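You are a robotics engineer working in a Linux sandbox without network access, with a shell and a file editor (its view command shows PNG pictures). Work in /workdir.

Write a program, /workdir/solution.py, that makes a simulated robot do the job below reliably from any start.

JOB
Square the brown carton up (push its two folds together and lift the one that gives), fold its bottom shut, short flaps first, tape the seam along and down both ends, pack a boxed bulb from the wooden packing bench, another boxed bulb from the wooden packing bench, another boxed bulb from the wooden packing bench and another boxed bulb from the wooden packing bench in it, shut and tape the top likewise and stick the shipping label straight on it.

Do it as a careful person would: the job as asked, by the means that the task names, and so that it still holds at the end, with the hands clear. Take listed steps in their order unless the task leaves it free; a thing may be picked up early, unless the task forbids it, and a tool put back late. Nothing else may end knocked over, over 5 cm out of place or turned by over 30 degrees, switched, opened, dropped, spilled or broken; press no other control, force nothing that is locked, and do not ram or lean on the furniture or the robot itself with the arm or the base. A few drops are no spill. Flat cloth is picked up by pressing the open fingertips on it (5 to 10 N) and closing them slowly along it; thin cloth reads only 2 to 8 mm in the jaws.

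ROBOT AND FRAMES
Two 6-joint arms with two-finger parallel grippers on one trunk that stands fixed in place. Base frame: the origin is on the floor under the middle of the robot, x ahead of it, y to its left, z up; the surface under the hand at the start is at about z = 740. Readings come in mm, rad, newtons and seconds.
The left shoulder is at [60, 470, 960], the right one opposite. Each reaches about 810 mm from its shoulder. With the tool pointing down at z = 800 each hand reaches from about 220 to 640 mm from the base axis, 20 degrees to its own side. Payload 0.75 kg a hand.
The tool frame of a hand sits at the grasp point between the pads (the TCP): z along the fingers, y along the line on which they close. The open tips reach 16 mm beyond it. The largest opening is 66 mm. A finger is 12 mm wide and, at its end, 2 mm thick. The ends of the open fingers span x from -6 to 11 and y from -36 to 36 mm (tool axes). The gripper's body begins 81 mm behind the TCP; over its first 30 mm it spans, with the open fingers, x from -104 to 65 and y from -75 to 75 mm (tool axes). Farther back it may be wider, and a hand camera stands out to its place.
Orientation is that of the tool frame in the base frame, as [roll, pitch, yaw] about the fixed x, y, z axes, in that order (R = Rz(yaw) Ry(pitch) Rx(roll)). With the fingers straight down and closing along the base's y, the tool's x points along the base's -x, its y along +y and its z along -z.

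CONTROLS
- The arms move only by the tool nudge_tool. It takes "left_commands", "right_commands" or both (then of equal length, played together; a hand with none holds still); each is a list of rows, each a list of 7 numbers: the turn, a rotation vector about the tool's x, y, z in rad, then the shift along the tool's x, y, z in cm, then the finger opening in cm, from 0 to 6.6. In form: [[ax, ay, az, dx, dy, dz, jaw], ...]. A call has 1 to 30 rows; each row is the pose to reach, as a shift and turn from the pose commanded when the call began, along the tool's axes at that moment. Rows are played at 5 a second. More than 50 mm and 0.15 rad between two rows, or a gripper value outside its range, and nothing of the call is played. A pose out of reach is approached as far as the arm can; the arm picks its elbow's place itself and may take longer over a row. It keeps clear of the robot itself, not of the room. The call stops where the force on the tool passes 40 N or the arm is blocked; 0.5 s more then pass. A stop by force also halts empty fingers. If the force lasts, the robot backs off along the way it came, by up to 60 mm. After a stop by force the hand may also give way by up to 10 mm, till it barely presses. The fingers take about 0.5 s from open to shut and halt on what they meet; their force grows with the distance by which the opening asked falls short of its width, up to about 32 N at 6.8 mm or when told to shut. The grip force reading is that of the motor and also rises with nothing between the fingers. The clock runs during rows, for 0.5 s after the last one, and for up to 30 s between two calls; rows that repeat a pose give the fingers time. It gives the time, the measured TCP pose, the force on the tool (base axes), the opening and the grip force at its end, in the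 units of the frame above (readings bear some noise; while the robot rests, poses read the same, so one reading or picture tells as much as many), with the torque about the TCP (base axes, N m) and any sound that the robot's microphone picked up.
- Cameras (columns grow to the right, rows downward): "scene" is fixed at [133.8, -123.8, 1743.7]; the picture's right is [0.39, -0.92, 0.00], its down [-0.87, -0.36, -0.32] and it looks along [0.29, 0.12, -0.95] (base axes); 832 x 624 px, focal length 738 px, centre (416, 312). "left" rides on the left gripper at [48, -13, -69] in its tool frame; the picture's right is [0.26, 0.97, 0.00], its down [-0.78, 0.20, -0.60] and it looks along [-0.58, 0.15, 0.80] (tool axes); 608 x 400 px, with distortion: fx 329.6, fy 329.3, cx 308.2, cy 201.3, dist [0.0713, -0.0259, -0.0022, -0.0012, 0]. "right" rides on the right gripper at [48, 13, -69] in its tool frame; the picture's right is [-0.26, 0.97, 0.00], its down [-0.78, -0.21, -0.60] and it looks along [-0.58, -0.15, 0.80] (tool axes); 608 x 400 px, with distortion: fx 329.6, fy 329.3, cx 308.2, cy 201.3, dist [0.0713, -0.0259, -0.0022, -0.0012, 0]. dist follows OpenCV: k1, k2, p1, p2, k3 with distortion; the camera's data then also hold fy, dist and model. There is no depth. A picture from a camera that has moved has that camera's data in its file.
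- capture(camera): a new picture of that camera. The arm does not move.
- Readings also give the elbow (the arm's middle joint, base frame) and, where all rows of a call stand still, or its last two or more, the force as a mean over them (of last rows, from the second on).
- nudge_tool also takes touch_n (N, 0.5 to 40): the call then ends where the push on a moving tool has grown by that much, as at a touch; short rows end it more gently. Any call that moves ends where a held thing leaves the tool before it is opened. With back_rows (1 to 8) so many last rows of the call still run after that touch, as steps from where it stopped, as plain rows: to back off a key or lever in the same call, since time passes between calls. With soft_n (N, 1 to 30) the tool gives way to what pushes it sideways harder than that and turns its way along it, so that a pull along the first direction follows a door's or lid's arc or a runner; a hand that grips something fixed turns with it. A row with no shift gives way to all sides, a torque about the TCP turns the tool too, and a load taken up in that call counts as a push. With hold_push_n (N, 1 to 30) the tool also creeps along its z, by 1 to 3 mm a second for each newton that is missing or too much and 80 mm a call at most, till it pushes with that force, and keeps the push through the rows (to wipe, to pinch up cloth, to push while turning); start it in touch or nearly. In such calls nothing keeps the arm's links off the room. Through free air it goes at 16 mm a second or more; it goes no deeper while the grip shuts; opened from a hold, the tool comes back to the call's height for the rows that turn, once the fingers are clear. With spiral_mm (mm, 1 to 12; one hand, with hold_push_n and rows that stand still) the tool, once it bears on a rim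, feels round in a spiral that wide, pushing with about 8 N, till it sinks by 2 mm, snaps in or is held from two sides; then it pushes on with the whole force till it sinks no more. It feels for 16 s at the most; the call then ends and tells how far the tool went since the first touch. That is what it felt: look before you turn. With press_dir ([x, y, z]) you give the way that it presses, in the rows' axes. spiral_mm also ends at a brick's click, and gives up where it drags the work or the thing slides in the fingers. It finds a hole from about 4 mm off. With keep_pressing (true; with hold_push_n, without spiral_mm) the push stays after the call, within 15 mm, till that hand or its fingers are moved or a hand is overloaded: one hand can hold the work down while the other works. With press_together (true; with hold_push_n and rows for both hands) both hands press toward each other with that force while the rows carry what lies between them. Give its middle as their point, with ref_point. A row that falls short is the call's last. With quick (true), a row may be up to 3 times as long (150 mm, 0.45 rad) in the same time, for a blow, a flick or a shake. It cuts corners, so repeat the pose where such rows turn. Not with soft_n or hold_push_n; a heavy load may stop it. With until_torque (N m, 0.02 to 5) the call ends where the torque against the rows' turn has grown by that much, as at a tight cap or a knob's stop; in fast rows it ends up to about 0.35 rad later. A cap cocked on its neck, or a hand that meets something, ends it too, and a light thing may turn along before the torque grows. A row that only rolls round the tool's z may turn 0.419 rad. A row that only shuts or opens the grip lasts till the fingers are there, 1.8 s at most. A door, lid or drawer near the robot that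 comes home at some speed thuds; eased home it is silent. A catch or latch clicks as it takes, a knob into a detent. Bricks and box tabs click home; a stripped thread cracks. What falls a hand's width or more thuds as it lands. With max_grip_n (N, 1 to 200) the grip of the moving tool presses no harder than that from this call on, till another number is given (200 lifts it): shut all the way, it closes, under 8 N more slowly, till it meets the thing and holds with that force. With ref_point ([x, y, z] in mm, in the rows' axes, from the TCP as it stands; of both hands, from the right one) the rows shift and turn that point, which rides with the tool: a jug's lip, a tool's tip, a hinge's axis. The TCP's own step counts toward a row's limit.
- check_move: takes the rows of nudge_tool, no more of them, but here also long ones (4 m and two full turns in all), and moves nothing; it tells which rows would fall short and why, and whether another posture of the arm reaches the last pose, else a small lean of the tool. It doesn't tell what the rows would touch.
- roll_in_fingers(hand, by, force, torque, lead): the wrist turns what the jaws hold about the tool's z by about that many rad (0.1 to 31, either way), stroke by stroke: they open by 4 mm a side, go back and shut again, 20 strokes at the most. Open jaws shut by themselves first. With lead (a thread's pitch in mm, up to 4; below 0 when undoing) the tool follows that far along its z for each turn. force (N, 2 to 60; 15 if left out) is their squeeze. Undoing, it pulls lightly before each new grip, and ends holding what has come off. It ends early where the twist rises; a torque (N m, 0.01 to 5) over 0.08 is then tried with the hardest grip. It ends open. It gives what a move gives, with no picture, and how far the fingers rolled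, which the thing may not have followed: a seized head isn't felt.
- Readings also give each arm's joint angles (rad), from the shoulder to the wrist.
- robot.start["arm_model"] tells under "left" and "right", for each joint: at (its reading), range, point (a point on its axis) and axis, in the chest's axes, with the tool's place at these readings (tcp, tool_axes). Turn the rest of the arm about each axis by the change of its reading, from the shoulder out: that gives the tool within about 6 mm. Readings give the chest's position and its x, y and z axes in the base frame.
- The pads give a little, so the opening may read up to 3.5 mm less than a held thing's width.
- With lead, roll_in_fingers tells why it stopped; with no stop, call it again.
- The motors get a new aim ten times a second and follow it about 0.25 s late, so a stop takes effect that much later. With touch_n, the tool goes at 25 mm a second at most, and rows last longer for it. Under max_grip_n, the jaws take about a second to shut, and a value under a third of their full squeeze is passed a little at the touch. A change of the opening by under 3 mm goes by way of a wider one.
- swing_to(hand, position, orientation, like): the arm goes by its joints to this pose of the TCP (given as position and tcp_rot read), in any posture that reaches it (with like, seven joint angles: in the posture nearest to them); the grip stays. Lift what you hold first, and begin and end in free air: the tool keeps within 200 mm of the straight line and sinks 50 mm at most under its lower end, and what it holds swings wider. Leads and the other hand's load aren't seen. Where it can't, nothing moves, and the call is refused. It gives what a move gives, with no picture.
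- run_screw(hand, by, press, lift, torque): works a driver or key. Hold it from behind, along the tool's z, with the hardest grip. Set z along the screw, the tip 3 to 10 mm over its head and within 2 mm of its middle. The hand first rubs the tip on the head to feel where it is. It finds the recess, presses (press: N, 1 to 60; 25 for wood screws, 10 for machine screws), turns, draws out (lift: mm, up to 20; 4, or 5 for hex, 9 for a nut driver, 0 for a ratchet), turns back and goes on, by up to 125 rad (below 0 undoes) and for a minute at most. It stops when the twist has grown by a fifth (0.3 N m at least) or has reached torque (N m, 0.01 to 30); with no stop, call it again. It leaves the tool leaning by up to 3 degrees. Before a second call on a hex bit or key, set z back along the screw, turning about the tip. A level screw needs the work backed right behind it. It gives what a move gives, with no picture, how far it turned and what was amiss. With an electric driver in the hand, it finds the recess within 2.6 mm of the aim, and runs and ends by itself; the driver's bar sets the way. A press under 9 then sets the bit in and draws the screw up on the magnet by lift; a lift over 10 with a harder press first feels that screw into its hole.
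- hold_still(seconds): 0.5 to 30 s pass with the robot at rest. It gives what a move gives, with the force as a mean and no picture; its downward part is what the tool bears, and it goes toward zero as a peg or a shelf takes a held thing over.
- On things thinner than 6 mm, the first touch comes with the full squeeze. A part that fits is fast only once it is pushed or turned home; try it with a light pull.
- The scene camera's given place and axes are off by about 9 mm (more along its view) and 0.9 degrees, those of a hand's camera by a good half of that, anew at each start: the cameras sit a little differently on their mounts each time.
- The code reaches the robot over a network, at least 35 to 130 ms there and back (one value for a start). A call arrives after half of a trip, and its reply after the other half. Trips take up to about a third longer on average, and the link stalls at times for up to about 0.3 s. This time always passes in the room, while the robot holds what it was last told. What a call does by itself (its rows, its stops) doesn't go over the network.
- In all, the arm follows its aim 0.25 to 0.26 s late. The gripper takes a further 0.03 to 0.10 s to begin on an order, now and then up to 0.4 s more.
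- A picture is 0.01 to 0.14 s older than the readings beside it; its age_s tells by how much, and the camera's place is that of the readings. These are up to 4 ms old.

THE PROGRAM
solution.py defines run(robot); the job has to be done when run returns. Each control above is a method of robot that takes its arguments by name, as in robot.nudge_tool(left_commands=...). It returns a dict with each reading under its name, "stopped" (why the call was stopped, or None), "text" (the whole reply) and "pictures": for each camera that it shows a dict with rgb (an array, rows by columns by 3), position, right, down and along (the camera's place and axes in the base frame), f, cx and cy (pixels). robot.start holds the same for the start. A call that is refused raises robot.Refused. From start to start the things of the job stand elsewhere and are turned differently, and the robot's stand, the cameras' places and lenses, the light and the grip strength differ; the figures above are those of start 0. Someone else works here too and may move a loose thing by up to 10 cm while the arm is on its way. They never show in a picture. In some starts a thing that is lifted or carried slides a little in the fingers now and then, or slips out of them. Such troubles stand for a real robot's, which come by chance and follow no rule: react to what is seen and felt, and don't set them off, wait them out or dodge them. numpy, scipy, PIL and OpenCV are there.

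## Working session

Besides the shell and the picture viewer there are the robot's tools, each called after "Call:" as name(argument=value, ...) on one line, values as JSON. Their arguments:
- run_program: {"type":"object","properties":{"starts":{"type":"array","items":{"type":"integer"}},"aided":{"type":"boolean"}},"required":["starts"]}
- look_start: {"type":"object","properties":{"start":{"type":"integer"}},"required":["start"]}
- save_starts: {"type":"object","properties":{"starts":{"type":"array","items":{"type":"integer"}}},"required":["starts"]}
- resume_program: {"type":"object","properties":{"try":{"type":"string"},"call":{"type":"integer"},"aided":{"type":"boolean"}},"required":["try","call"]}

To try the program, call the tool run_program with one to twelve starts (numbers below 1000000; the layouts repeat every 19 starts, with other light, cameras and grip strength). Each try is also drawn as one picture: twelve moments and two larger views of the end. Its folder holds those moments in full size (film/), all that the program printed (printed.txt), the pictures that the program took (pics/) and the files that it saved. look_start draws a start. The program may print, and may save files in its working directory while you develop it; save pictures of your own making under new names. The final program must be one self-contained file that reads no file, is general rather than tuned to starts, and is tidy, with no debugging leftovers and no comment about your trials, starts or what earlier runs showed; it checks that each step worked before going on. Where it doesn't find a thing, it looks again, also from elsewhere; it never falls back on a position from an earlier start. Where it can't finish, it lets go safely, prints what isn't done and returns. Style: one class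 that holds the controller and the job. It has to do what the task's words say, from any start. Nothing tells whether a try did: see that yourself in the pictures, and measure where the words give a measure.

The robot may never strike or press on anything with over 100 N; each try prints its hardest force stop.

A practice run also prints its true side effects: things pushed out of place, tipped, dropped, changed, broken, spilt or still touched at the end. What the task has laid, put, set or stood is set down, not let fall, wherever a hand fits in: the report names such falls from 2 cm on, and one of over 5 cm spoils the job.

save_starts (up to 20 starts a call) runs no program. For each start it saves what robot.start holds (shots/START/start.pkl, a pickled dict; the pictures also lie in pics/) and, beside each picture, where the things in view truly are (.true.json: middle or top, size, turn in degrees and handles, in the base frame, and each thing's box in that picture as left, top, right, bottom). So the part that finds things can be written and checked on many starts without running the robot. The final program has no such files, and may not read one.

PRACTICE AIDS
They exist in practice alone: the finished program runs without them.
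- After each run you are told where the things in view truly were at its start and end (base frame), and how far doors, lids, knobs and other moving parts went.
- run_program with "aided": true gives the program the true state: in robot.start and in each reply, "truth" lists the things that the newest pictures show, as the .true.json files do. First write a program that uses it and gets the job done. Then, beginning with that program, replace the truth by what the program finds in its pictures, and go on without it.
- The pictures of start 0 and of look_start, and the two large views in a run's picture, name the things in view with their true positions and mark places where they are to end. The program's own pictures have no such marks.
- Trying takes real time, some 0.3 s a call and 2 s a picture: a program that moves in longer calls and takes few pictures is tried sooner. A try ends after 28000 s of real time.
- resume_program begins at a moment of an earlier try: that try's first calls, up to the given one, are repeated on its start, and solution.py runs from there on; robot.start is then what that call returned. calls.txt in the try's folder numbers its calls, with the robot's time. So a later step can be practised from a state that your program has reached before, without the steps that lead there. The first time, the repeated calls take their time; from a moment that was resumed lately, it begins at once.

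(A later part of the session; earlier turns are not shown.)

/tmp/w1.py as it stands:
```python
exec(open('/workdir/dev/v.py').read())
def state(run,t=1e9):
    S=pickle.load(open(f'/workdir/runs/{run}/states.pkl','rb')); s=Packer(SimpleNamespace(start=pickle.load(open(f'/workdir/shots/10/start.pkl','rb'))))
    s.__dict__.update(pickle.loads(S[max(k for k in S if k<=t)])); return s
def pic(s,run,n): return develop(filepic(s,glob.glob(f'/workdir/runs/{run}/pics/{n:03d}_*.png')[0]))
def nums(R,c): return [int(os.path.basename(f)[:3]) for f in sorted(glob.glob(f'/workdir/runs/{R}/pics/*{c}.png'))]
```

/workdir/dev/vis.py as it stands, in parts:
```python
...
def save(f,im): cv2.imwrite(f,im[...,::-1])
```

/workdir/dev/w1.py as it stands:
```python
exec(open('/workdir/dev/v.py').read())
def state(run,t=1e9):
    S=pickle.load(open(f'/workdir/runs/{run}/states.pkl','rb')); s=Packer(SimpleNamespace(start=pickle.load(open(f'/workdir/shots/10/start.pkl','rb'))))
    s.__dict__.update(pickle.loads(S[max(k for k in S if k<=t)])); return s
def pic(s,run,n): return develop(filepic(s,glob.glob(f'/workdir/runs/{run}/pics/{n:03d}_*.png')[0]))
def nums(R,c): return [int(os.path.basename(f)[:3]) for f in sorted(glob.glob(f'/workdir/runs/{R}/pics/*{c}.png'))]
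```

View /tmp/m.png

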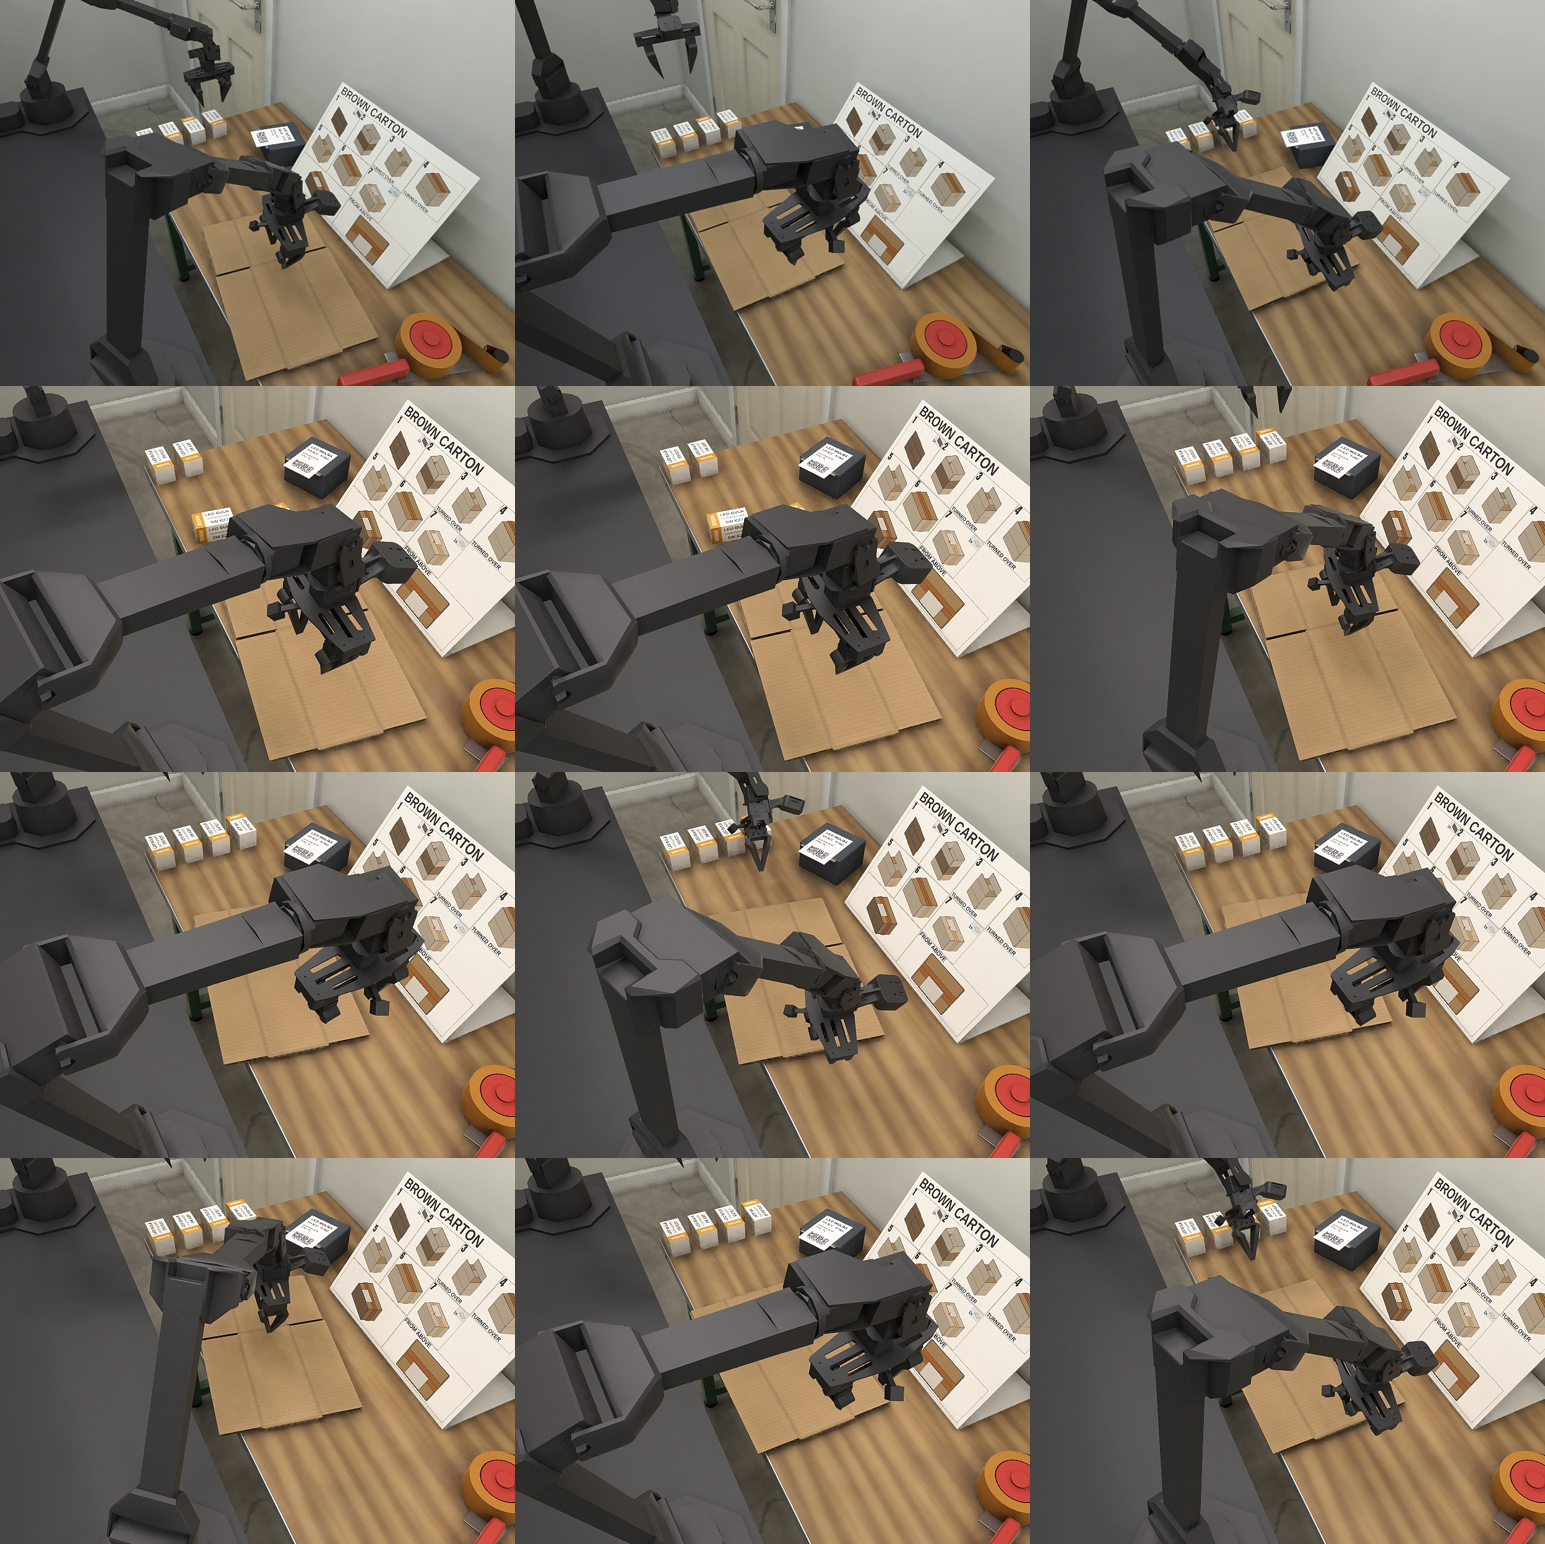

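```bash
cd /workdir; python3 - <<'E'
from PIL import Image, ImageDraw
import glob,os
ks=[110,111,112,113,114,115,117,118,119]
M=Image.new('RGB',(3*533,3*400))
for n,k in enumerate(ks):
    im=Image.open(f'runs/104_start{k}/film.png').convert('RGB').crop((53,600,586,1000))
    ImageDraw.Draw(im).text((5,5),str(k),fill=(255,255,0))
    M.paste(im,(n%3*533,n//3*400))
M.save('/tmp/m.png')
E
ls runs/104_start110/film; for k in 110 112 114; do echo == $k; awk '$4=="swing_to"{printf "%s(%s) ", $1,$2}' runs/104_start$k/calls.txt; echo; done; cat src/f_tape.py | sed -n 1,311p
```

```text
00_0s.png
01_199s.png
02_389s.png
03_739s.png
04_1083s.png
05_1289s.png
06_1405s.png
07_1505s.png
08_1594s.png
09_1823s.png
10_1978s.png
11_2154s.png
== 110
1(0.8) 2(1.6) 60(126.5) 61(127.2) 156(304.3) 159(307.2) 332(718.9) 333(719.6) 336(722.3) 450(1005.1) 451(1005.9) 454(1009.4) 607(1386.1) 608(1386.9) 611(1392.2) 846(1934.9) 847(1935.7) 850(1939.4) 
== 112
1(0.8) 2(1.6) 60(129.3) 61(130.2) 97(191.7) 98(192.5) 101(198.0) 161(297.2) 162(298.0) 163(298.9) 166(305.6) 190(351.9) 193(357.4) 205(381.2) 208(386.8) 220(410.9) 223(416.4) 
== 114
1(0.8) 2(1.7) 60(129.8) 61(130.7) 303(691.2) 304(692.1) 307(696.0) 623(1496.5) 624(1497.3) 627(1501.3) 
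    # ------------------------------------------------------------------ the tape gun

    def gun_arc(self, lying):
        """Tool poses that raise the lying gun's handle about its nose, lift it off and draw it near.

        The nose is first dragged nearer where the arm would not reach, and the hand is twisted a
        little against the handle where the wrist would be at its stop.
        """
        overturned = lying[2, 2] < 0
        nose, grip = pose([ROLLER_RADIUS, 0, 29 if overturned else -29]), place(self.held, 9 * Z)
        for drag, twist in product(range(0, 181, 30), sorted(range(-14, 15, 2), key=abs)):
            R = (lying @ gun_grasp(180 * overturned))[:3, :3] @ turn(Z, twist)
            arc = [pose(place(lying @ pose(-drag * X * (angle != 0)) @ nose @ pose(R=turn(Y, angle)) @ inverse(nose), grip), R)
                   @ pose(-9 * Z) for angle in np.linspace(0, self.hang() - 180 if overturned else min(self.hang(), 80), 8)]
            x, y, z = arc[-1][:3, 3]
            near = np.array([self.near_edge + 175, min(y, -560), z + 30])
            arc += [pose([x, y, z + 28], R), pose(near, turn(Z, bearing(near) - bearing((x, y))) @ R)]
            angles = [solve("right", T, 0.07) for T in arc]
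            if all(q is not None and q[2] > 0.75 and q[4] > 0.3 for q in angles) and np.ptp([q[5] for q in angles]) < 1.2:
                return arc
        raise RuntimeError("the tape gun is out of reach")

    def clear_spot(self):
        """Where there is room on the bench to turn the lying gun."""
        return np.array([self.near_edge / 2 + 318, -620, BENCH])

    def handle_way(self, gun):
        """Tool poses that draw the gun by its handle towards its place, turning it where there is room.

        One that stands on edge is brought near and then tipped over.
        """
        rest = flat(self.near_edge + 370, -560, 0, 0) if on_edge(gun) else self.gun_home
        start, home = (pose(place(T, HANDLE - 12 * X) - 2 * Z, aim(-Z, T[:3, 0])) for T in (gun, rest))
        home[2, 3], twist = start[2, 3], wrap(yaw_of(home) - yaw_of(start))
        if abs(twist) > 35:
            way = [pose([*self.clear_spot()[:2], start[2, 3]], turn(Z, angle) @ start[:3, :3]) @ pose(-96 * X)
                   for angle in np.linspace(0, np.clip(twist, -120, 120), 7)]
            return [start, *way] + [home] * int(abs(twist) < 120)
        if on_edge(gun) and apart(start, home)[0] < 60:
            foot = pose([*place(gun, HANDLE - 22 * Z)[:2], BENCH])
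            return [foot @ pose(R=turn(np.cross(gun[:3, 2], Z), angle)) @ inverse(foot) @ start for angle in range(0, 49, 8)]
        return [start, home]

    def push_gun(self, gun):
        """With shut fingertips on its roll, drag a lying gun into the clear, or push a standing one over."""
        centre = place(gun, GUN_MASS_CENTRE)
        if on_edge(gun):
            aside = gun[:3, 2] * np.sign(gun[:3, 2] @ (self.clear_spot() - centre))
            spots = [[*(centre + along * aside)[:2], BENCH + up] for along, up in ((-65, 55), (40, 105))]
        else:
            spots = [[*spot[:2], BENCH + 55] for spot in (centre, self.clear_spot())]
        lean = np.interp(spots[0][0], [230, 330, 520, 650], [20, 0, 0, -28])
        way = easiest([tips_at(spot, turn(Y, lean) @ DOWN) for spot in spots], range(0, 360, 20))
        if way is None:
            raise RuntimeError("the tape gun is out of reach")
        self.swing({"right": way[0]}, 0)
        self.move("right", shifted(way[1], 16 * Z), speed=60, touch_n=20)
        if on_edge(gun):
            self.move("right", *way[1:-2], speed=60)
        else:
            self.move("right", goal(shifted(way[2], (16 - self.feel_down("right", 24)) * Z), -14 * Z), speed=60)
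        self.move("right", *way[-2:], speed=60)

    def shift_gun(self, gun):
        """Draw the gun over the bench by its handle; push it instead where that cannot be done or has just failed."""
        way = easiest(self.handle_way(gun), (0, 180))
        if way is None or self.handle_missed:
            self.handle_missed = False
            return self.push_gun(gun)
        self.handle_missed = True
        self.swing({"right": way[0]}, 58)
        self.move("right", way[1], speed=60, touch_n=20)
        if not 14 < self.grip("right", 0, FIRM_GRIP) < 36:
            raise RuntimeError("the tape gun is not in the fingers")
        self.move("right", *way[2:-2], speed=70, spin=0.35)
        self.handle_missed = False
        self.grip("right", 50)
        self.move("right", *way[-2:], speed=60)

    def gun_in_place(self):
        """Find the gun, and bring it to its place if it has fallen. The carton is moved aside where it hinders."""
        if self.again > 2:
            self.bring(self.work_spot)
        for attempt in range(9):
            gun = self.find_gun()
            if self.gun_home is None:
                return gun
            off = np.linalg.norm((gun - self.gun_home)[:2] @ [-142, 51 * (gun[2, 2] > 0), 0, 1])
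            if abs(gun[2, 2]) > 0.97 and off < 45 + 50 * (gun[2, 2] < 0) and gun[:3, 0] @ self.gun_home[:3, 0] > cos(22):
                return gun
            if attempt == 0 and clearance(place(gun, [GUN_MASS_CENTRE, HANDLE]), [(self.carton, HALF + FLAP * Z)]) < 125:
                self.bring(self.work_spot)
            else:
                self.shift_gun(gun)
        raise RuntimeError("the tape gun does not stay in its place")

    def take_gun(self, gun, loose):
        """Take the gun by its handle and raise it. It is carried low, in case it slips."""
        self.held = gun_grasp(GUN_HANG - 4) if gun[2, 2] > 0 else gun_grasp(180 - GUN_HANG, 0, -11)
        views = [shifted(self.gun_arc(gun)[0] @ pose(R=turn(Y, lean)), 130 * Z) for lean in (25, 12, 0)]
        self.swing({"right": max(views, key=lambda T: solve("right", T, 0.05) is not None)}, OPEN)
        gun = self.confirm(gun_thing(gun, np.divide(KNOWN, 3)), "right", [0])
        arc = self.gun_arc(gun)
        self.swing({"right": shifted(arc[0], 110 * Z)}, 50)
        self.move("right", arc[0], speed=80)
        if not 14 < self.grip("right", 0, loose) < 28:
            raise RuntimeError("the tape gun is not in the fingers")
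        if self.gun_home is None:
            self.gun_home = gun
        self.load["right"] = GUN_WEIGHT / 2, np.zeros(3)
        self.move("right", *arc[1:-2], speed=80)
        self.grip("right", 0, FIRM_GRIP)
        self.load["right"] = GUN_WEIGHT, place(inverse(self.held), GUN_MASS_CENTRE)
        self.move("right", *arc[-2:], speed=100)

    def hang(self):
        return np.degrees(np.arctan2(self.held[0, 2], -self.held[2, 2]))

    def grip_in_place(self):
        along, _, across = place(self.held, 9 * Z) - HANDLE
        return -18 < along < 25 and across < -6

    def beside_carton(self):
        """Where the hanging gun has room to turn."""
        return pose([self.near_edge + 235, -545, BENCH + 50], self.upright_gun(0, 0, 90)[:3, :3])

    def settle_gun(self, room=0):
        """Show the gun to the left camera and tell how well it fits. One that hangs too steeply is let swivel back."""
        shown = pose([self.near_edge + 235, -495, BENCH + 50 + room], aim(turn(Z, -16) @ -X, -Z))
        self.swing({"right": shown @ gun_grasp(GUN_HANG)}, pace=0.7)
        for attempt in range(5):
            eye = np.array([230, -170, 1130]) + attempt % 2 * np.array([-20, -20, 20])
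            self.swing({"left": viewpoint("left", eye, place(shown, [-130, 50, 0]))}, OPEN)
            held, fit = self.measure_gun()
            if fit > 0.62 - 0.03 * attempt:
                self.held = held
                if self.hang() < 77 or attempt > 2:
                    return fit
                self.swing({"right": shown @ gun_grasp(56 - 3 * attempt)}, pace=0.7)
                self.grip("right", 0, LOOSE_GRIPS[0])
                self.grip("right", 0, FIRM_GRIP)
                self.swing({"right": shown @ gun_grasp(GUN_HANG)}, pace=0.7)
        raise RuntimeError("the tape gun is not to be seen in the fingers")

    def fetch_gun(self):
        """Take up the gun ready for taping. One that sits badly in the fingers is laid down and taken anew."""
        for loose, enough in zip(LOOSE_GRIPS, (0.8, 0.75, 0.68)):
            gun = self.gun_in_place()
            self.bring(self.station)
            self.doubts = [self.carton_thing()]
            self.take_gun(gun, loose)
            fit = self.settle_gun()
            if fit > enough and 61 < self.hang() < 78 and self.grip_in_place():
                return self.swing({"right": self.beside_carton() @ self.held}, pace=0.7)
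            self.put_gun_back()
        raise RuntimeError("the tape gun sits badly in the fingers")

    def upright_gun(self, y, z, lean):
        """The gun with its roller at (y, z) in the carton's middle plane and its handle raised by lean.

        It is aimed a little aside, against the way in which the wrist yields on the walls and on top.
        """
        aside = np.interp(z, [TOP - 10, TOP + ROLLER_RADIUS], [-3.5, 3.5])
        return self.carton @ pose([aside, y, z], aim(-X, -Y * cos(lean) - Z * sin(lean)))

    def roller(self, y, z, lean, force=(0, 0), play=0):
        """The goal that has the roller at (y, z) in the carton's middle plane, pushing with force.

        A push turns the handle to one end of its play (-1 or 1), so the hand turns ahead by as much.
        The gun is tilted or leant a little where the arm could not follow otherwise.
        """
        for more in (0, 3, -3, 6, -6):
            gun = self.upright_gun(y, z, lean + more) @ pose(R=turn(Y, max(self.hang() - 74, 0)))
            T, wrench, jaw = goal(gun @ self.held, self.carton[:3, 1:3] @ force, point=gun[:3, 3])
            T[:3, :3] = turn(gun[:3, 2], HANDLE_PLAY * play) @ T[:3, :3]
            if solve("right", T, 0.03) is not None:
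                break
        return T, wrench, jaw

    def on_top(self, x, y, heading, camera, up=0, force=0, jaw=OPEN):
        """The goal of a hand with its fingertips on the shut flaps."""
        back = cos(heading) * X + sin(heading) * Y
        R = aim(-back * cos(37) - Z * sin(37), camera * Z)
        return goal(self.carton @ tips_at([x, y, TOP + 3 + up], R), -force * Z, jaw)

    def hold_flaps(self):
        """Press both long flaps down with the left hand's open fingertips astride the seam."""
        self.swing({"left": self.on_top(0, 70, 90, -1, 150)[0]}, OPEN)
        self.unmoved()
        self.move("left", self.on_top(0, 70, 90, -1, 70), speed=120)
        self.press_down("left", partial(self.on_top, 0, 70, 90, -1), HOLD_PRESS)
        if self.miss("left")[2] > 12:
            raise RuntimeError("the flaps do not shut")
        self.folds[2:] = 90

    def correct_hold(self, aside, up=0):
        """Take note that the upright gun's roller is by so much farther along the carton's x, and higher."""
        along, _, across = place(self.held, 9 * Z) - HANDLE
        self.held = gun_grasp(self.hang() - np.degrees(aside / HANDLE[0]), along + up, -11 - across)

    def run_tape(self):
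        """Roll one strip up the far end, along the seam and down the near end."""
        end, low, r = HALF[1] + CARD / 2, TOP - TAPE_LEG, ROLLER_RADIUS
        on_far, on_top, on_near = ((WALL_PRESS, 0), -1), ((0, -TOP_PRESS), -1), ((-WALL_PRESS, 0), 1)
        at_side = partial(self.on_top, 64, 74, 35, 1, jaw=16)

        def roll(*waypoints, speed=25, spin=0.15):
            self.move("right", *[self.roller(*waypoint) for waypoint in waypoints], speed=speed, spin=spin)

        def miss_at(y, z):
            wanted = place(self.carton, [0, y, z])
            return (place(self.tool("right") @ inverse(self.aimed("right")), wanted) - wanted) @ self.carton[:3, :3]

        def feel(*waypoint):
            """Press the roller on, and go by where it truly meets the carton from here on."""
            y, z, lean, (sideways, _), _ = waypoint
            for limit in (7, 5):
                roll(waypoint, speed=26)
                miss = np.clip(miss_at(y, z)[1 if sideways else 2], -limit, limit)
                if sideways:
                    self.carton = self.carton @ pose(miss * Y)
                else:
                    self.held = pose(-miss / sin(lean) * X) @ self.held
                if abs(miss) < 2.5:
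                    return
            if y < -end and miss_at(y, z)[1] > 16:
                raise RuntimeError("the roller does not meet the carton")

        def steer(*waypoint):
            """Bring the pressed roller over the seam."""
            aside, _, seen = self.see_roller(eye)
            if seen:
                self.correct_hold(np.clip(aside, -15, 15))
            roll(waypoint, speed=35)

        roll((-end - 25, TOP + 36, 76), speed=120)
        eye = self.sight_seam()
        aside, up, seen = self.see_roller(eye)
        x, _, z = place(inverse(self.carton) @ self.tool("right") @ inverse(self.held), 0 * X)
        if seen:
            self.correct_hold(aside - x + 3, up - z - 3)
        if not seen or up < TOP + r + 6 or not self.grip_in_place():
            raise RuntimeError("the tape gun has slid in the fingers")
        roll((-end - 25, low, 92), speed=70, spin=0.25)
        roll((-end - r, low, 92))
        feel(-end - r, low, 92, *on_far)
        roll((-end - r, TOP - 14, 90, *on_far), (-end - r, TOP - 2, 80, *on_far))
        roll((-end - r + 2, TOP + 8, 76, (4.5, -0.5), -1), (-end - 5, TOP + r + 7, 74, (1, -1), -1),
             (-end + 7, TOP + r + 6, 74, (1, -2), -1), speed=10)
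        roll((-end + 9, TOP + r, 74, *on_top), (-end + 15, TOP + r, 64, *on_top), speed=10)
        for y in (-85, -65):
            steer(y, TOP + r, 64, *on_top)
        self.move("left", self.on_top(0, 70, 90, -1), self.on_top(0, 80, 90, -1, 75), speed=60)
        self.swing({"left": self.on_top(72, 92, 35, 1, 65)[0]}, 16)
        self.move("left", at_side(15), speed=80)
        self.press_down("left", at_side, HOLD_PRESS + 3)
        for y in (-40, 35):
            feel(y, TOP + r, 64, *on_top)
        roll((end - 15, TOP + r, 64, *on_top), speed=35)
        roll((end, TOP + r, 64, *on_top), (end + 6, TOP + r - 2, 64, (0, -4), -1), speed=8)
        for wider in (1, 8, 14):
            roll((end + r + 3 + wider, TOP + 2 - wider, 63, (0, 0), -1),
                 (end + r + 5 + wider, TOP - 8 - wider, 56, (0, 0), 0.3), speed=30, spin=0.25)
            roll((end + r + 1, TOP - 16 - wider, 54, (-1, 0), 0.5), (end + r, TOP - 21 - wider / 2, 52, *on_near), speed=12)
            if miss_at(end + r, TOP - 21)[2] < 14:
                break
        feel(end + r, TOP - 24, 50, *on_near)
        roll((end + r, TOP - 32, 43, *on_near), (end + r, low, 40, *on_near))
        roll((end + r, low, 60, (-4.5, 0), 1), spin=0.2)
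        roll((end + r + 12, low, 62), (end + r + 10, TOP + r + 12, 76), speed=50, spin=0.3)
        self.move("left", at_side(), at_side(60), speed=60)
        self.park("left")
        self.withdraw_gun()

    def withdraw_gun(self):
        """Lift the gun over flaps that may have sprung up, and take it to the carton's side."""
        _, now, _ = place(inverse(self.carton) @ self.aimed("right") @ inverse(self.held), 0 * X)
        over = [self.upright_gun(y, TOP + 72, 72) @ gun_grasp(60) for y in (np.clip(1.15 * now, -165, 155), -165)]
        self.move("right", *over, shifted(self.beside_carton() @ self.held, 70 * Z), speed=150)

    def put_gun_back(self):
        """Set the gun's nose down where it lay, then lower the handle about it."""
        if self.gun_has_slid():
            self.settle_gun(70)
        arc = self.gun_arc(self.gun_home)
        self.swing({"right": arc[-1]}, pace=0.7)
        self.move("right", arc[-2], speed=100)
        self.move("right", arc[-3], speed=50)
        self.grip("right", 0, LOOSE_GRIPS[0])
        self.load["right"] = GUN_WEIGHT / 2, np.zeros(3)
        self.move("right", *arc[-4::-1], speed=70)
        self.load["right"] = None
        self.grip("right", 50)
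        self.move("right", shifted(arc[0], 130 * Z), speed=100)

    def tidy_gun(self):
        """See that the gun lies as it lay at first."""
        gun = self.gun_in_place()
        if gun[2, 2] < 0:
            self.take_gun(gun, LOOSE_GRIPS[0])
            self.settle_gun()
            self.put_gun_back()
            self.gun_in_place()
        self.park("right")

    def tape(self):
        self.fetch_gun()
        self.hold_flaps()
        self.run_tape()
        self.put_gun_back()
```

View /tmp/m.png

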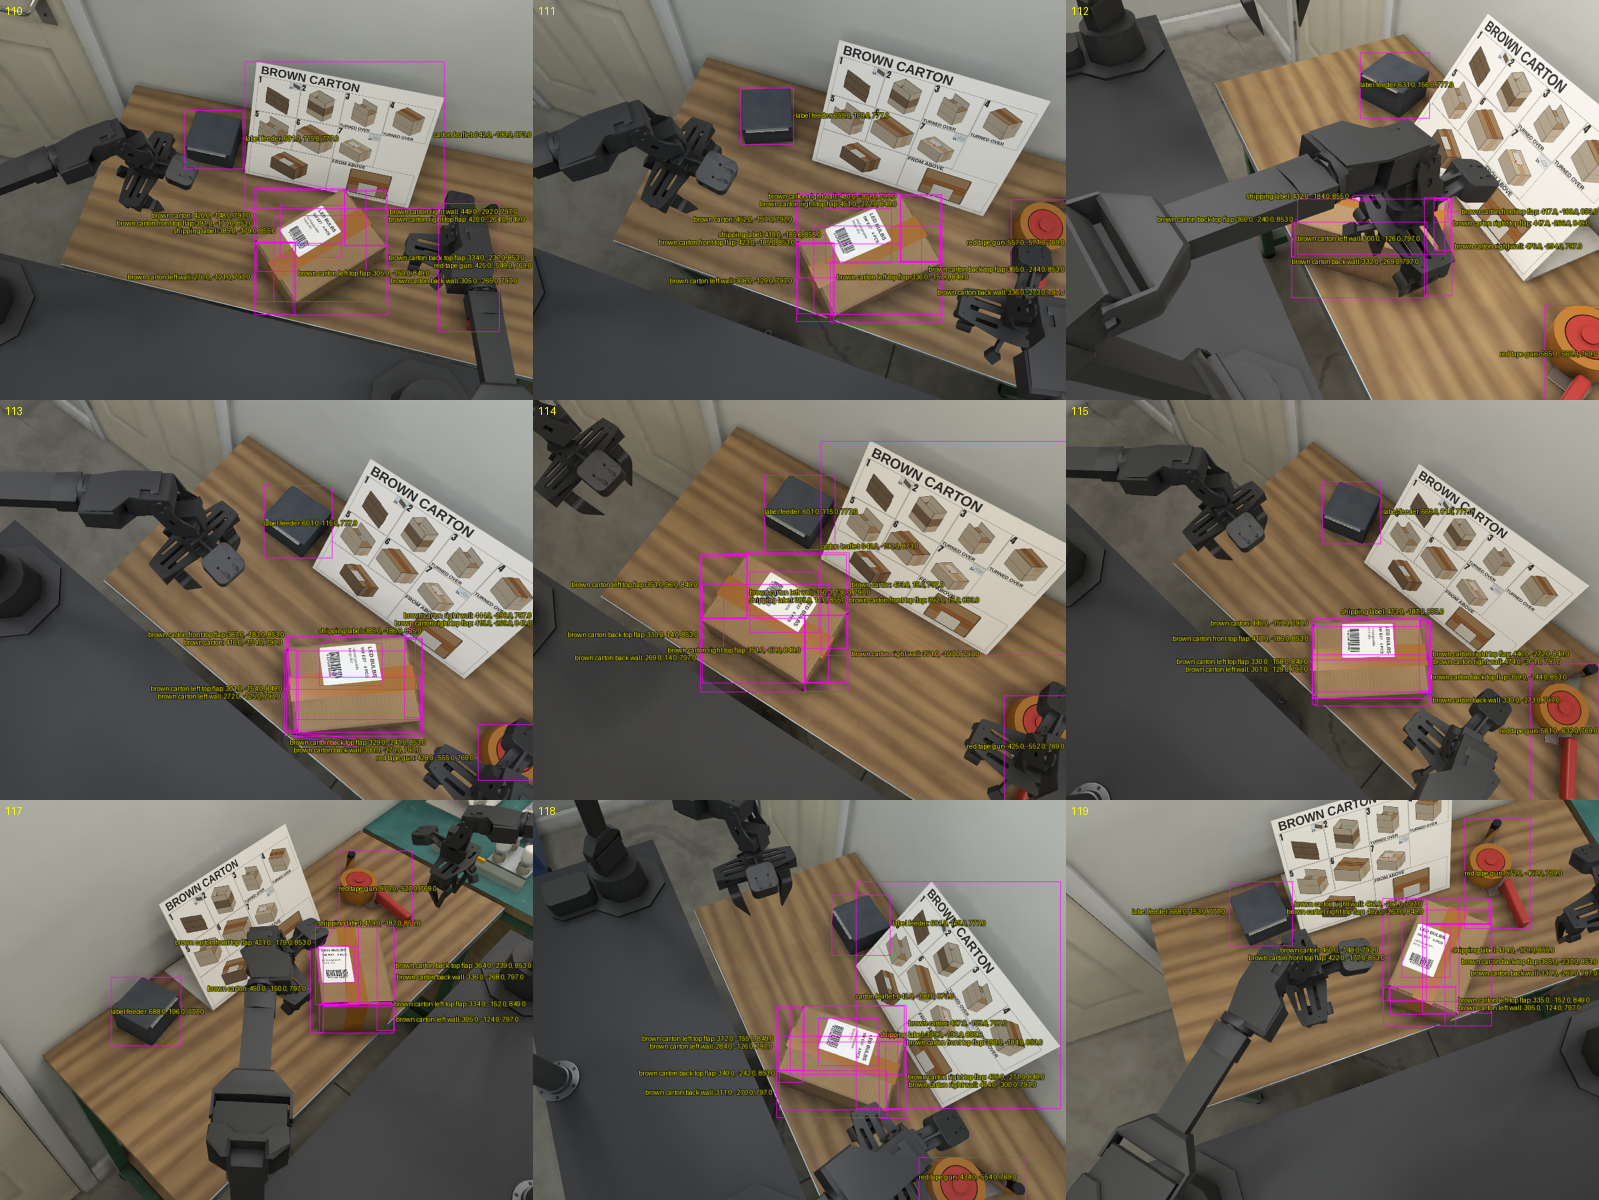

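```bash
cd /workdir; cat dev/ends.py | head -60; for k in 110 111 112 114; do ls runs/104_start$k/pics | grep png | tail -22 | sed 's/.png//' | tr '\n' ' '; echo; done
```

```text
import sys
exec(open('/tmp/w1.py').read())
import re
rows=[]
for R in sys.argv[1:]:
    log=open(f'/workdir/runs/{R}/log.txt').read()
    T={int(m[1]):float(m[2]) for m in re.finditer(r'^== (\d+) .* ([\d.]+)$',log,re.M)}
    calls=[l.split() for l in open(f'/workdir/runs/{R}/calls.txt') if l[0].isdigit() or l[0]==' ']
    row=[]
    for step in (11,24):
        if step not in T: continue
        s=state(R,T[step]+.01)
        files=sorted(glob.glob(f'/workdir/runs/{R}/pics/*.png'),key=lambda f:int(os.path.basename(f).split('_')[0]))
        w=''.join(os.path.basename(f).split('_')[1][0] for f in files)
        ks=[m.end() for m in re.finditer(r'sllllr[rl]*?lrs',w)]
        k=ks[0 if step==11 else -1]
        for f in files[k-3:k-1]:
            p=filepic(s,f); side=1 if 'left' in f else -1
            g=np.stack(np.meshgrid(np.arange(-60,60,.75),[0],np.arange(70,-62,-.75)),-1)[0].transpose(1,0,2)
            g[...,1]=side*122
            px=pixels(p,place(inverse(p.pose),place(s.carton,g.reshape(-1,3)))).reshape(*g.shape[:2],2).astype(np.float32)
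            im=cv2.remap(p.rgb,px[...,0],px[...,1],cv2.INTER_LINEAR); im=np.clip((im.astype(float)/np.percentile(im,97))*235,0,255).astype(np.uint8)
            cv2.putText(im,R[9:]+' '+('b' if step==11 else 't')+('N' if side>0 else 'F'),(2,172),0,.4,(255,255,0)); row.append(im)
    while len(row)<4: row.append(row[0]*0)
    rows.append(np.hstack(row))
if len(rows)%2: rows.append(rows[0]*0)
from PIL import Image
Image.fromarray(np.vstack([np.hstack(rows[i:i+2]) for i in range(0,len(rows),2)])).save('/tmp/m.png')
818_right 829_left 836_left 840_scene 846_left 848_left 857_left 860_left 882_right 901_left 902_right 903_scene 906_left 915_scene 949_left 950_right 951_scene 954_right 957_right 967_right 976_right 986_right 
541_right 544_scene 552_left 553_right 554_scene 559_right 570_left 574_scene 580_left 582_left 591_left 594_left 618_right 633_left 634_right 635_scene 638_left 647_scene 681_left 682_right 683_scene 686_right 
636_right 639_scene 647_left 648_right 649_scene 653_right 663_left 667_scene 673_left 675_left 684_left 687_left 711_right 724_left 725_right 726_scene 729_left 738_scene 772_left 773_right 774_scene 777_right 
633_left 657_right 672_left 673_right 674_scene 677_left 686_scene 720_left 721_right 722_scene 725_right 728_scene 736_left 737_right 738_scene 741_scene 749_left 750_right 751_scene 754_right 764_right 773_right 
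```

```bash
cd /workdir; cat > dev/ends2.py <<'E'
import sys,glob,os,re
import numpy as np
from PIL import Image, ImageDraw
rows=[]
for R in sys.argv[1:]:
    files=sorted(glob.glob(f'/workdir/runs/{R}/pics/*.png'),key=lambda f:int(os.path.basename(f).split('_')[0]))
    w=''.join(os.path.basename(f).split('_')[1][0] for f in files)
    ks=[m.end() for m in re.finditer(r'sllll[rl]*?lrs',w[24:])]
    ks=[k+24 for k in ks]
    row=[]
    for k,t in ((ks[-2] if len(ks)>1 else ks[0],'b'),(ks[-1],'t')):
        for f in files[k-3:k-1]:
            im=Image.open(f).convert('RGB').crop((208,125,408,285))
            a=np.asarray(im).astype(float); a=np.clip(a/np.percentile(a,97)*235,0,255).astype(np.uint8)
            im=Image.fromarray(a); ImageDraw.Draw(im).text((2,2),R[9:]+t+' '+os.path.basename(f)[:5],fill=(255,255,0)); row.append(np.asarray(im))
    rows.append(np.hstack(row))
if len(rows)%2: rows.append(rows[0]*0)
Image.fromarray(np.vstack([np.hstack(rows[i:i+2]) for i in range(0,len(rows),2)])).save('/tmp/m.png')
E
python3 dev/ends2.py 104_start{110,111,112,113,114,115,117,118,119}
```

```text
(no output)
```

View /tmp/m.png

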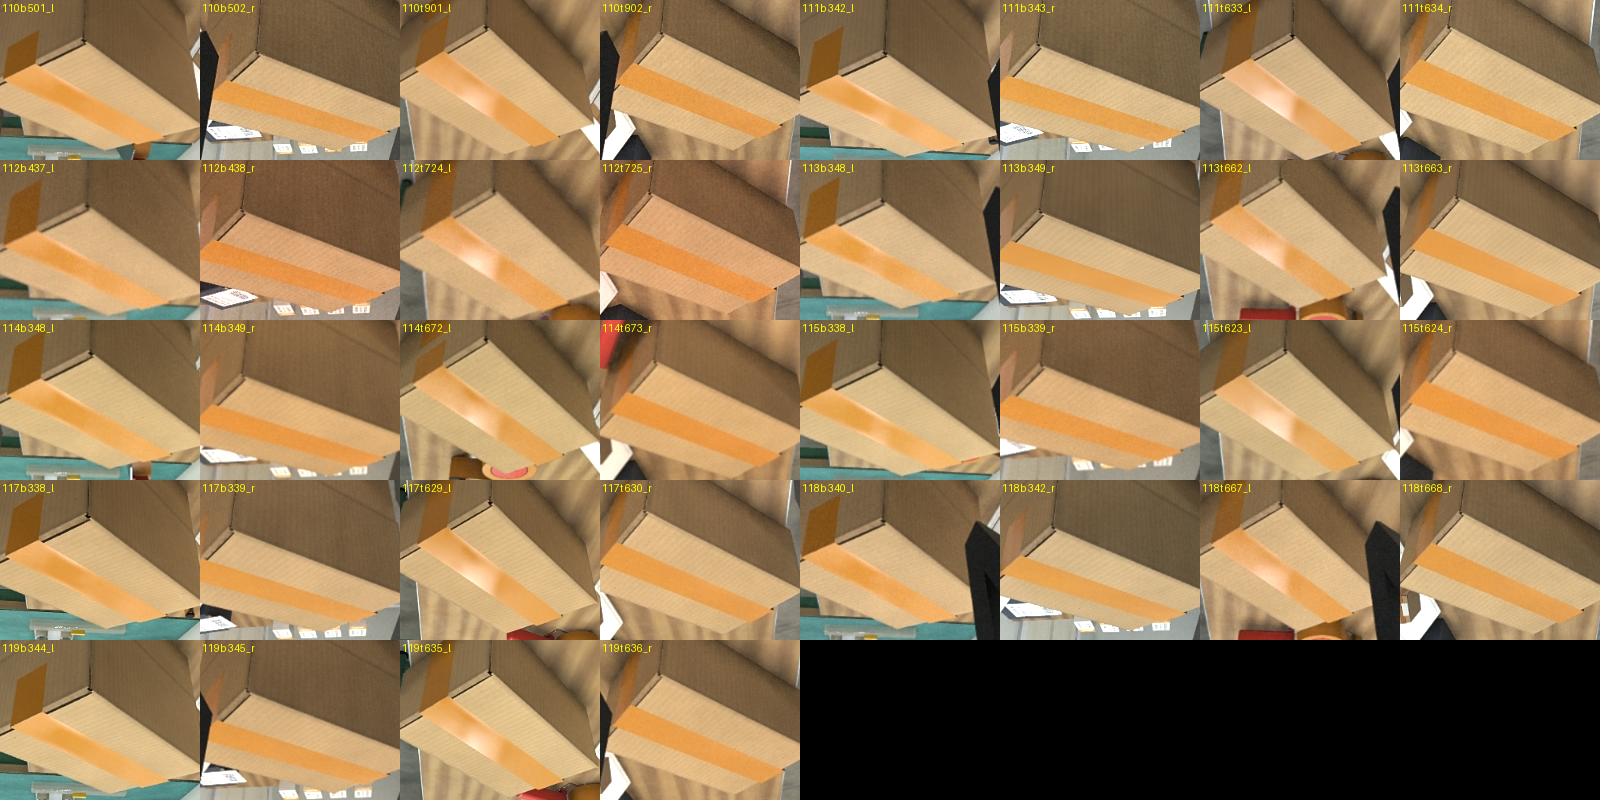

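```bash
cd /workdir; sed -n 148,168p runs/104_start112/calls.txt | tr '\n' ';'; echo; ls runs/104_start112/film; sed -n 128,160p runs/104_start110/calls.txt | tr '\n' ';'; echo; ls runs/104_start110/pics | grep png | sed -n 28,48p | tr '\n' ' '; echo; cat dev/m.py | head -30; for k in 113 118; do awk '$4=="swing_to"{printf "%s(%s) ", $1,$2}' runs/104_start$k/calls.txt; echo; ls runs/104_start$k/pics | grep png | sed 's/.png//' | awk -F_ '$1>430 && $1<560' | tr '\n' ' '; echo; done
```

```text
148 277.9 s nudge_tool;149 279.3 s nudge_tool;150 280.5 s hold_still;151 280.6 s capture;152 280.9 s capture;153 281.1 s capture;154 289.1 s nudge_tool;155 290.3 s hold_still;156 290.4 s capture;157 292.4 s nudge_tool;158 293.6 s nudge_tool;159 294.7 s nudge_tool;160 296.3 s nudge_tool;161 297.2 s swing_to;162 298.0 s swing_to;163 298.9 s swing_to;164 300.5 s nudge_tool;165 304.8 s nudge_tool;166 305.6 s swing_to;167 307.2 s nudge_tool;168 311.1 s nudge_tool;
00_0s.png
01_104s.png
02_278s.png
03_525s.png
04_687s.png
05_929s.png
06_1020s.png
07_1122s.png
08_1221s.png
09_1351s.png
10_1524s.png
11_1687s.png
128 249.7 s nudge_tool;129 250.8 s hold_still;130 250.8 s capture;131 251.1 s capture;132 251.3 s capture;133 258.2 s nudge_tool;134 259.2 s hold_still;135 259.3 s capture;136 261.3 s nudge_tool;137 262.4 s nudge_tool;138 263.4 s nudge_tool;139 264.8 s nudge_tool;140 266.4 s nudge_tool;141 267.1 s nudge_tool;142 273.7 s nudge_tool;143 274.7 s nudge_tool;144 280.3 s nudge_tool;145 281.5 s nudge_tool;146 284.0 s nudge_tool;147 287.0 s nudge_tool;148 290.6 s hold_still;149 294.7 s nudge_tool;150 295.9 s nudge_tool;151 299.7 s nudge_tool;152 300.7 s hold_still;153 300.8 s capture;154 301.0 s capture;155 301.1 s capture;156 304.3 s swing_to;157 305.4 s nudge_tool;158 306.4 s nudge_tool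;159 307.2 s swing_to;160 308.4 s nudge_tool;
113_left.png 126_left.png 129_left.png 141_left.png 144_scene.png 153_left.png 154_right.png 155_scene.png 158_scene.png 178_left.png 179_right.png 180_scene.png 191_scene.png 211_left.png 212_right.png 213_scene.png 216_scene.png 225_left.png 226_right.png 227_scene.png 231_scene.png 
#!/usr/bin/env python3
import sys,glob,os
from PIL import Image, ImageDraw
# m.py run cols scale crop|- ids... (ids: number, 'all', 'scene', 'left', 'right', or a file name in the run)
run,cols,sc,crop=sys.argv[1],int(sys.argv[2]),float(sys.argv[3]),sys.argv[4]
d=sorted(glob.glob(f'/workdir/runs/{run}*'))[0] if run!='last' else sorted(glob.glob('/workdir/runs/*'))[-1]
if os.path.exists('/tmp/m.png'): os.remove('/tmp/m.png')
fs=[]
for i in sys.argv[5:]:
    if i.isdigit(): fs+=glob.glob(f'{d}/pics/{int(i):03d}_*.png')
    elif i=='all': fs+=sorted(glob.glob(f'{d}/pics/*.png'))
    elif i in('scene','left','right'): fs+=sorted(glob.glob(f'{d}/pics/*{i}.png'))
    else: fs+=sorted(glob.glob(f'{d}/{i}'))
ims=[]
for f in fs:
    im=Image.open(f).convert('RGB')
    if f.endswith(('_left.png','_right.png')): im=im.rotate(180)
    elif crop!='-': im=im.crop(tuple(int(x) for x in crop.split(',')))
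    im=im.resize((int(im.width*sc),int(im.height*sc)),Image.LANCZOS)
    ImageDraw.Draw(im).text((3,3),f.split('/')[-1],fill=(255,255,0)); ims.append(im)
w=max(i.width for i in ims); h=max(i.height for i in ims)
W=Image.new('RGB',(w*min(cols,len(ims)),h*((len(ims)+cols-1)//cols)))
for j,im in enumerate(ims): W.paste(im,((j%cols)*w,(j//cols)*h))
W.save('/tmp/m.png'); print(W.size)
1(0.8) 2(1.5) 60(125.2) 61(126.0) 428(931.1) 431(937.0) 
431_scene 435_left 443_scene 452_left 453_right 454_scene 458_left 471_left 472_right 473_scene 476_left 477_scene 480_left 481_scene 484_left 493_scene 501_left 502_right 503_scene 507_left 516_scene 524_left 525_right 526_scene 529_scene 540_left 541_right 542_scene 546_scene 555_left 556_right 557_scene 
1(0.8) 2(1.7) 60(130.5) 61(131.4) 443(1019.6) 446(1026.0) 
435_scene 444_left 445_right 446_scene 450_left 459_scene 467_left 468_right 469_scene 473_left 486_left 487_right 488_scene 491_left 492_scene 495_left 496_scene 499_left 508_scene 516_left 517_right 518_scene 521_scene 532_left 533_right 534_scene 537_scene 545_left 546_right 547_scene 550_scene 559_left 
```

```bash
cd /workdir; python3 dev/m.py 104_start112 3 0.75 200,150,832,624 178 181 200 176 198 199 && cp /tmp/m.png /tmp/m1.png; python3 dev/m.py 104_start110 3 0.75 200,150,832,624 155 158 180 153 178 179 && cp /tmp/m.png /tmp/m2.png; python3 - <<'E'
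from PIL import Image
a,b=Image.open('/tmp/m1.png'),Image.open('/tmp/m2.png')
M=Image.new('RGB',(a.width,a.height+b.height));M.paste(a,(0,0));M.paste(b,(0,a.height));M.save('/tmp/m.png')
E
```

```text
(1422, 710)
(1422, 710)
```

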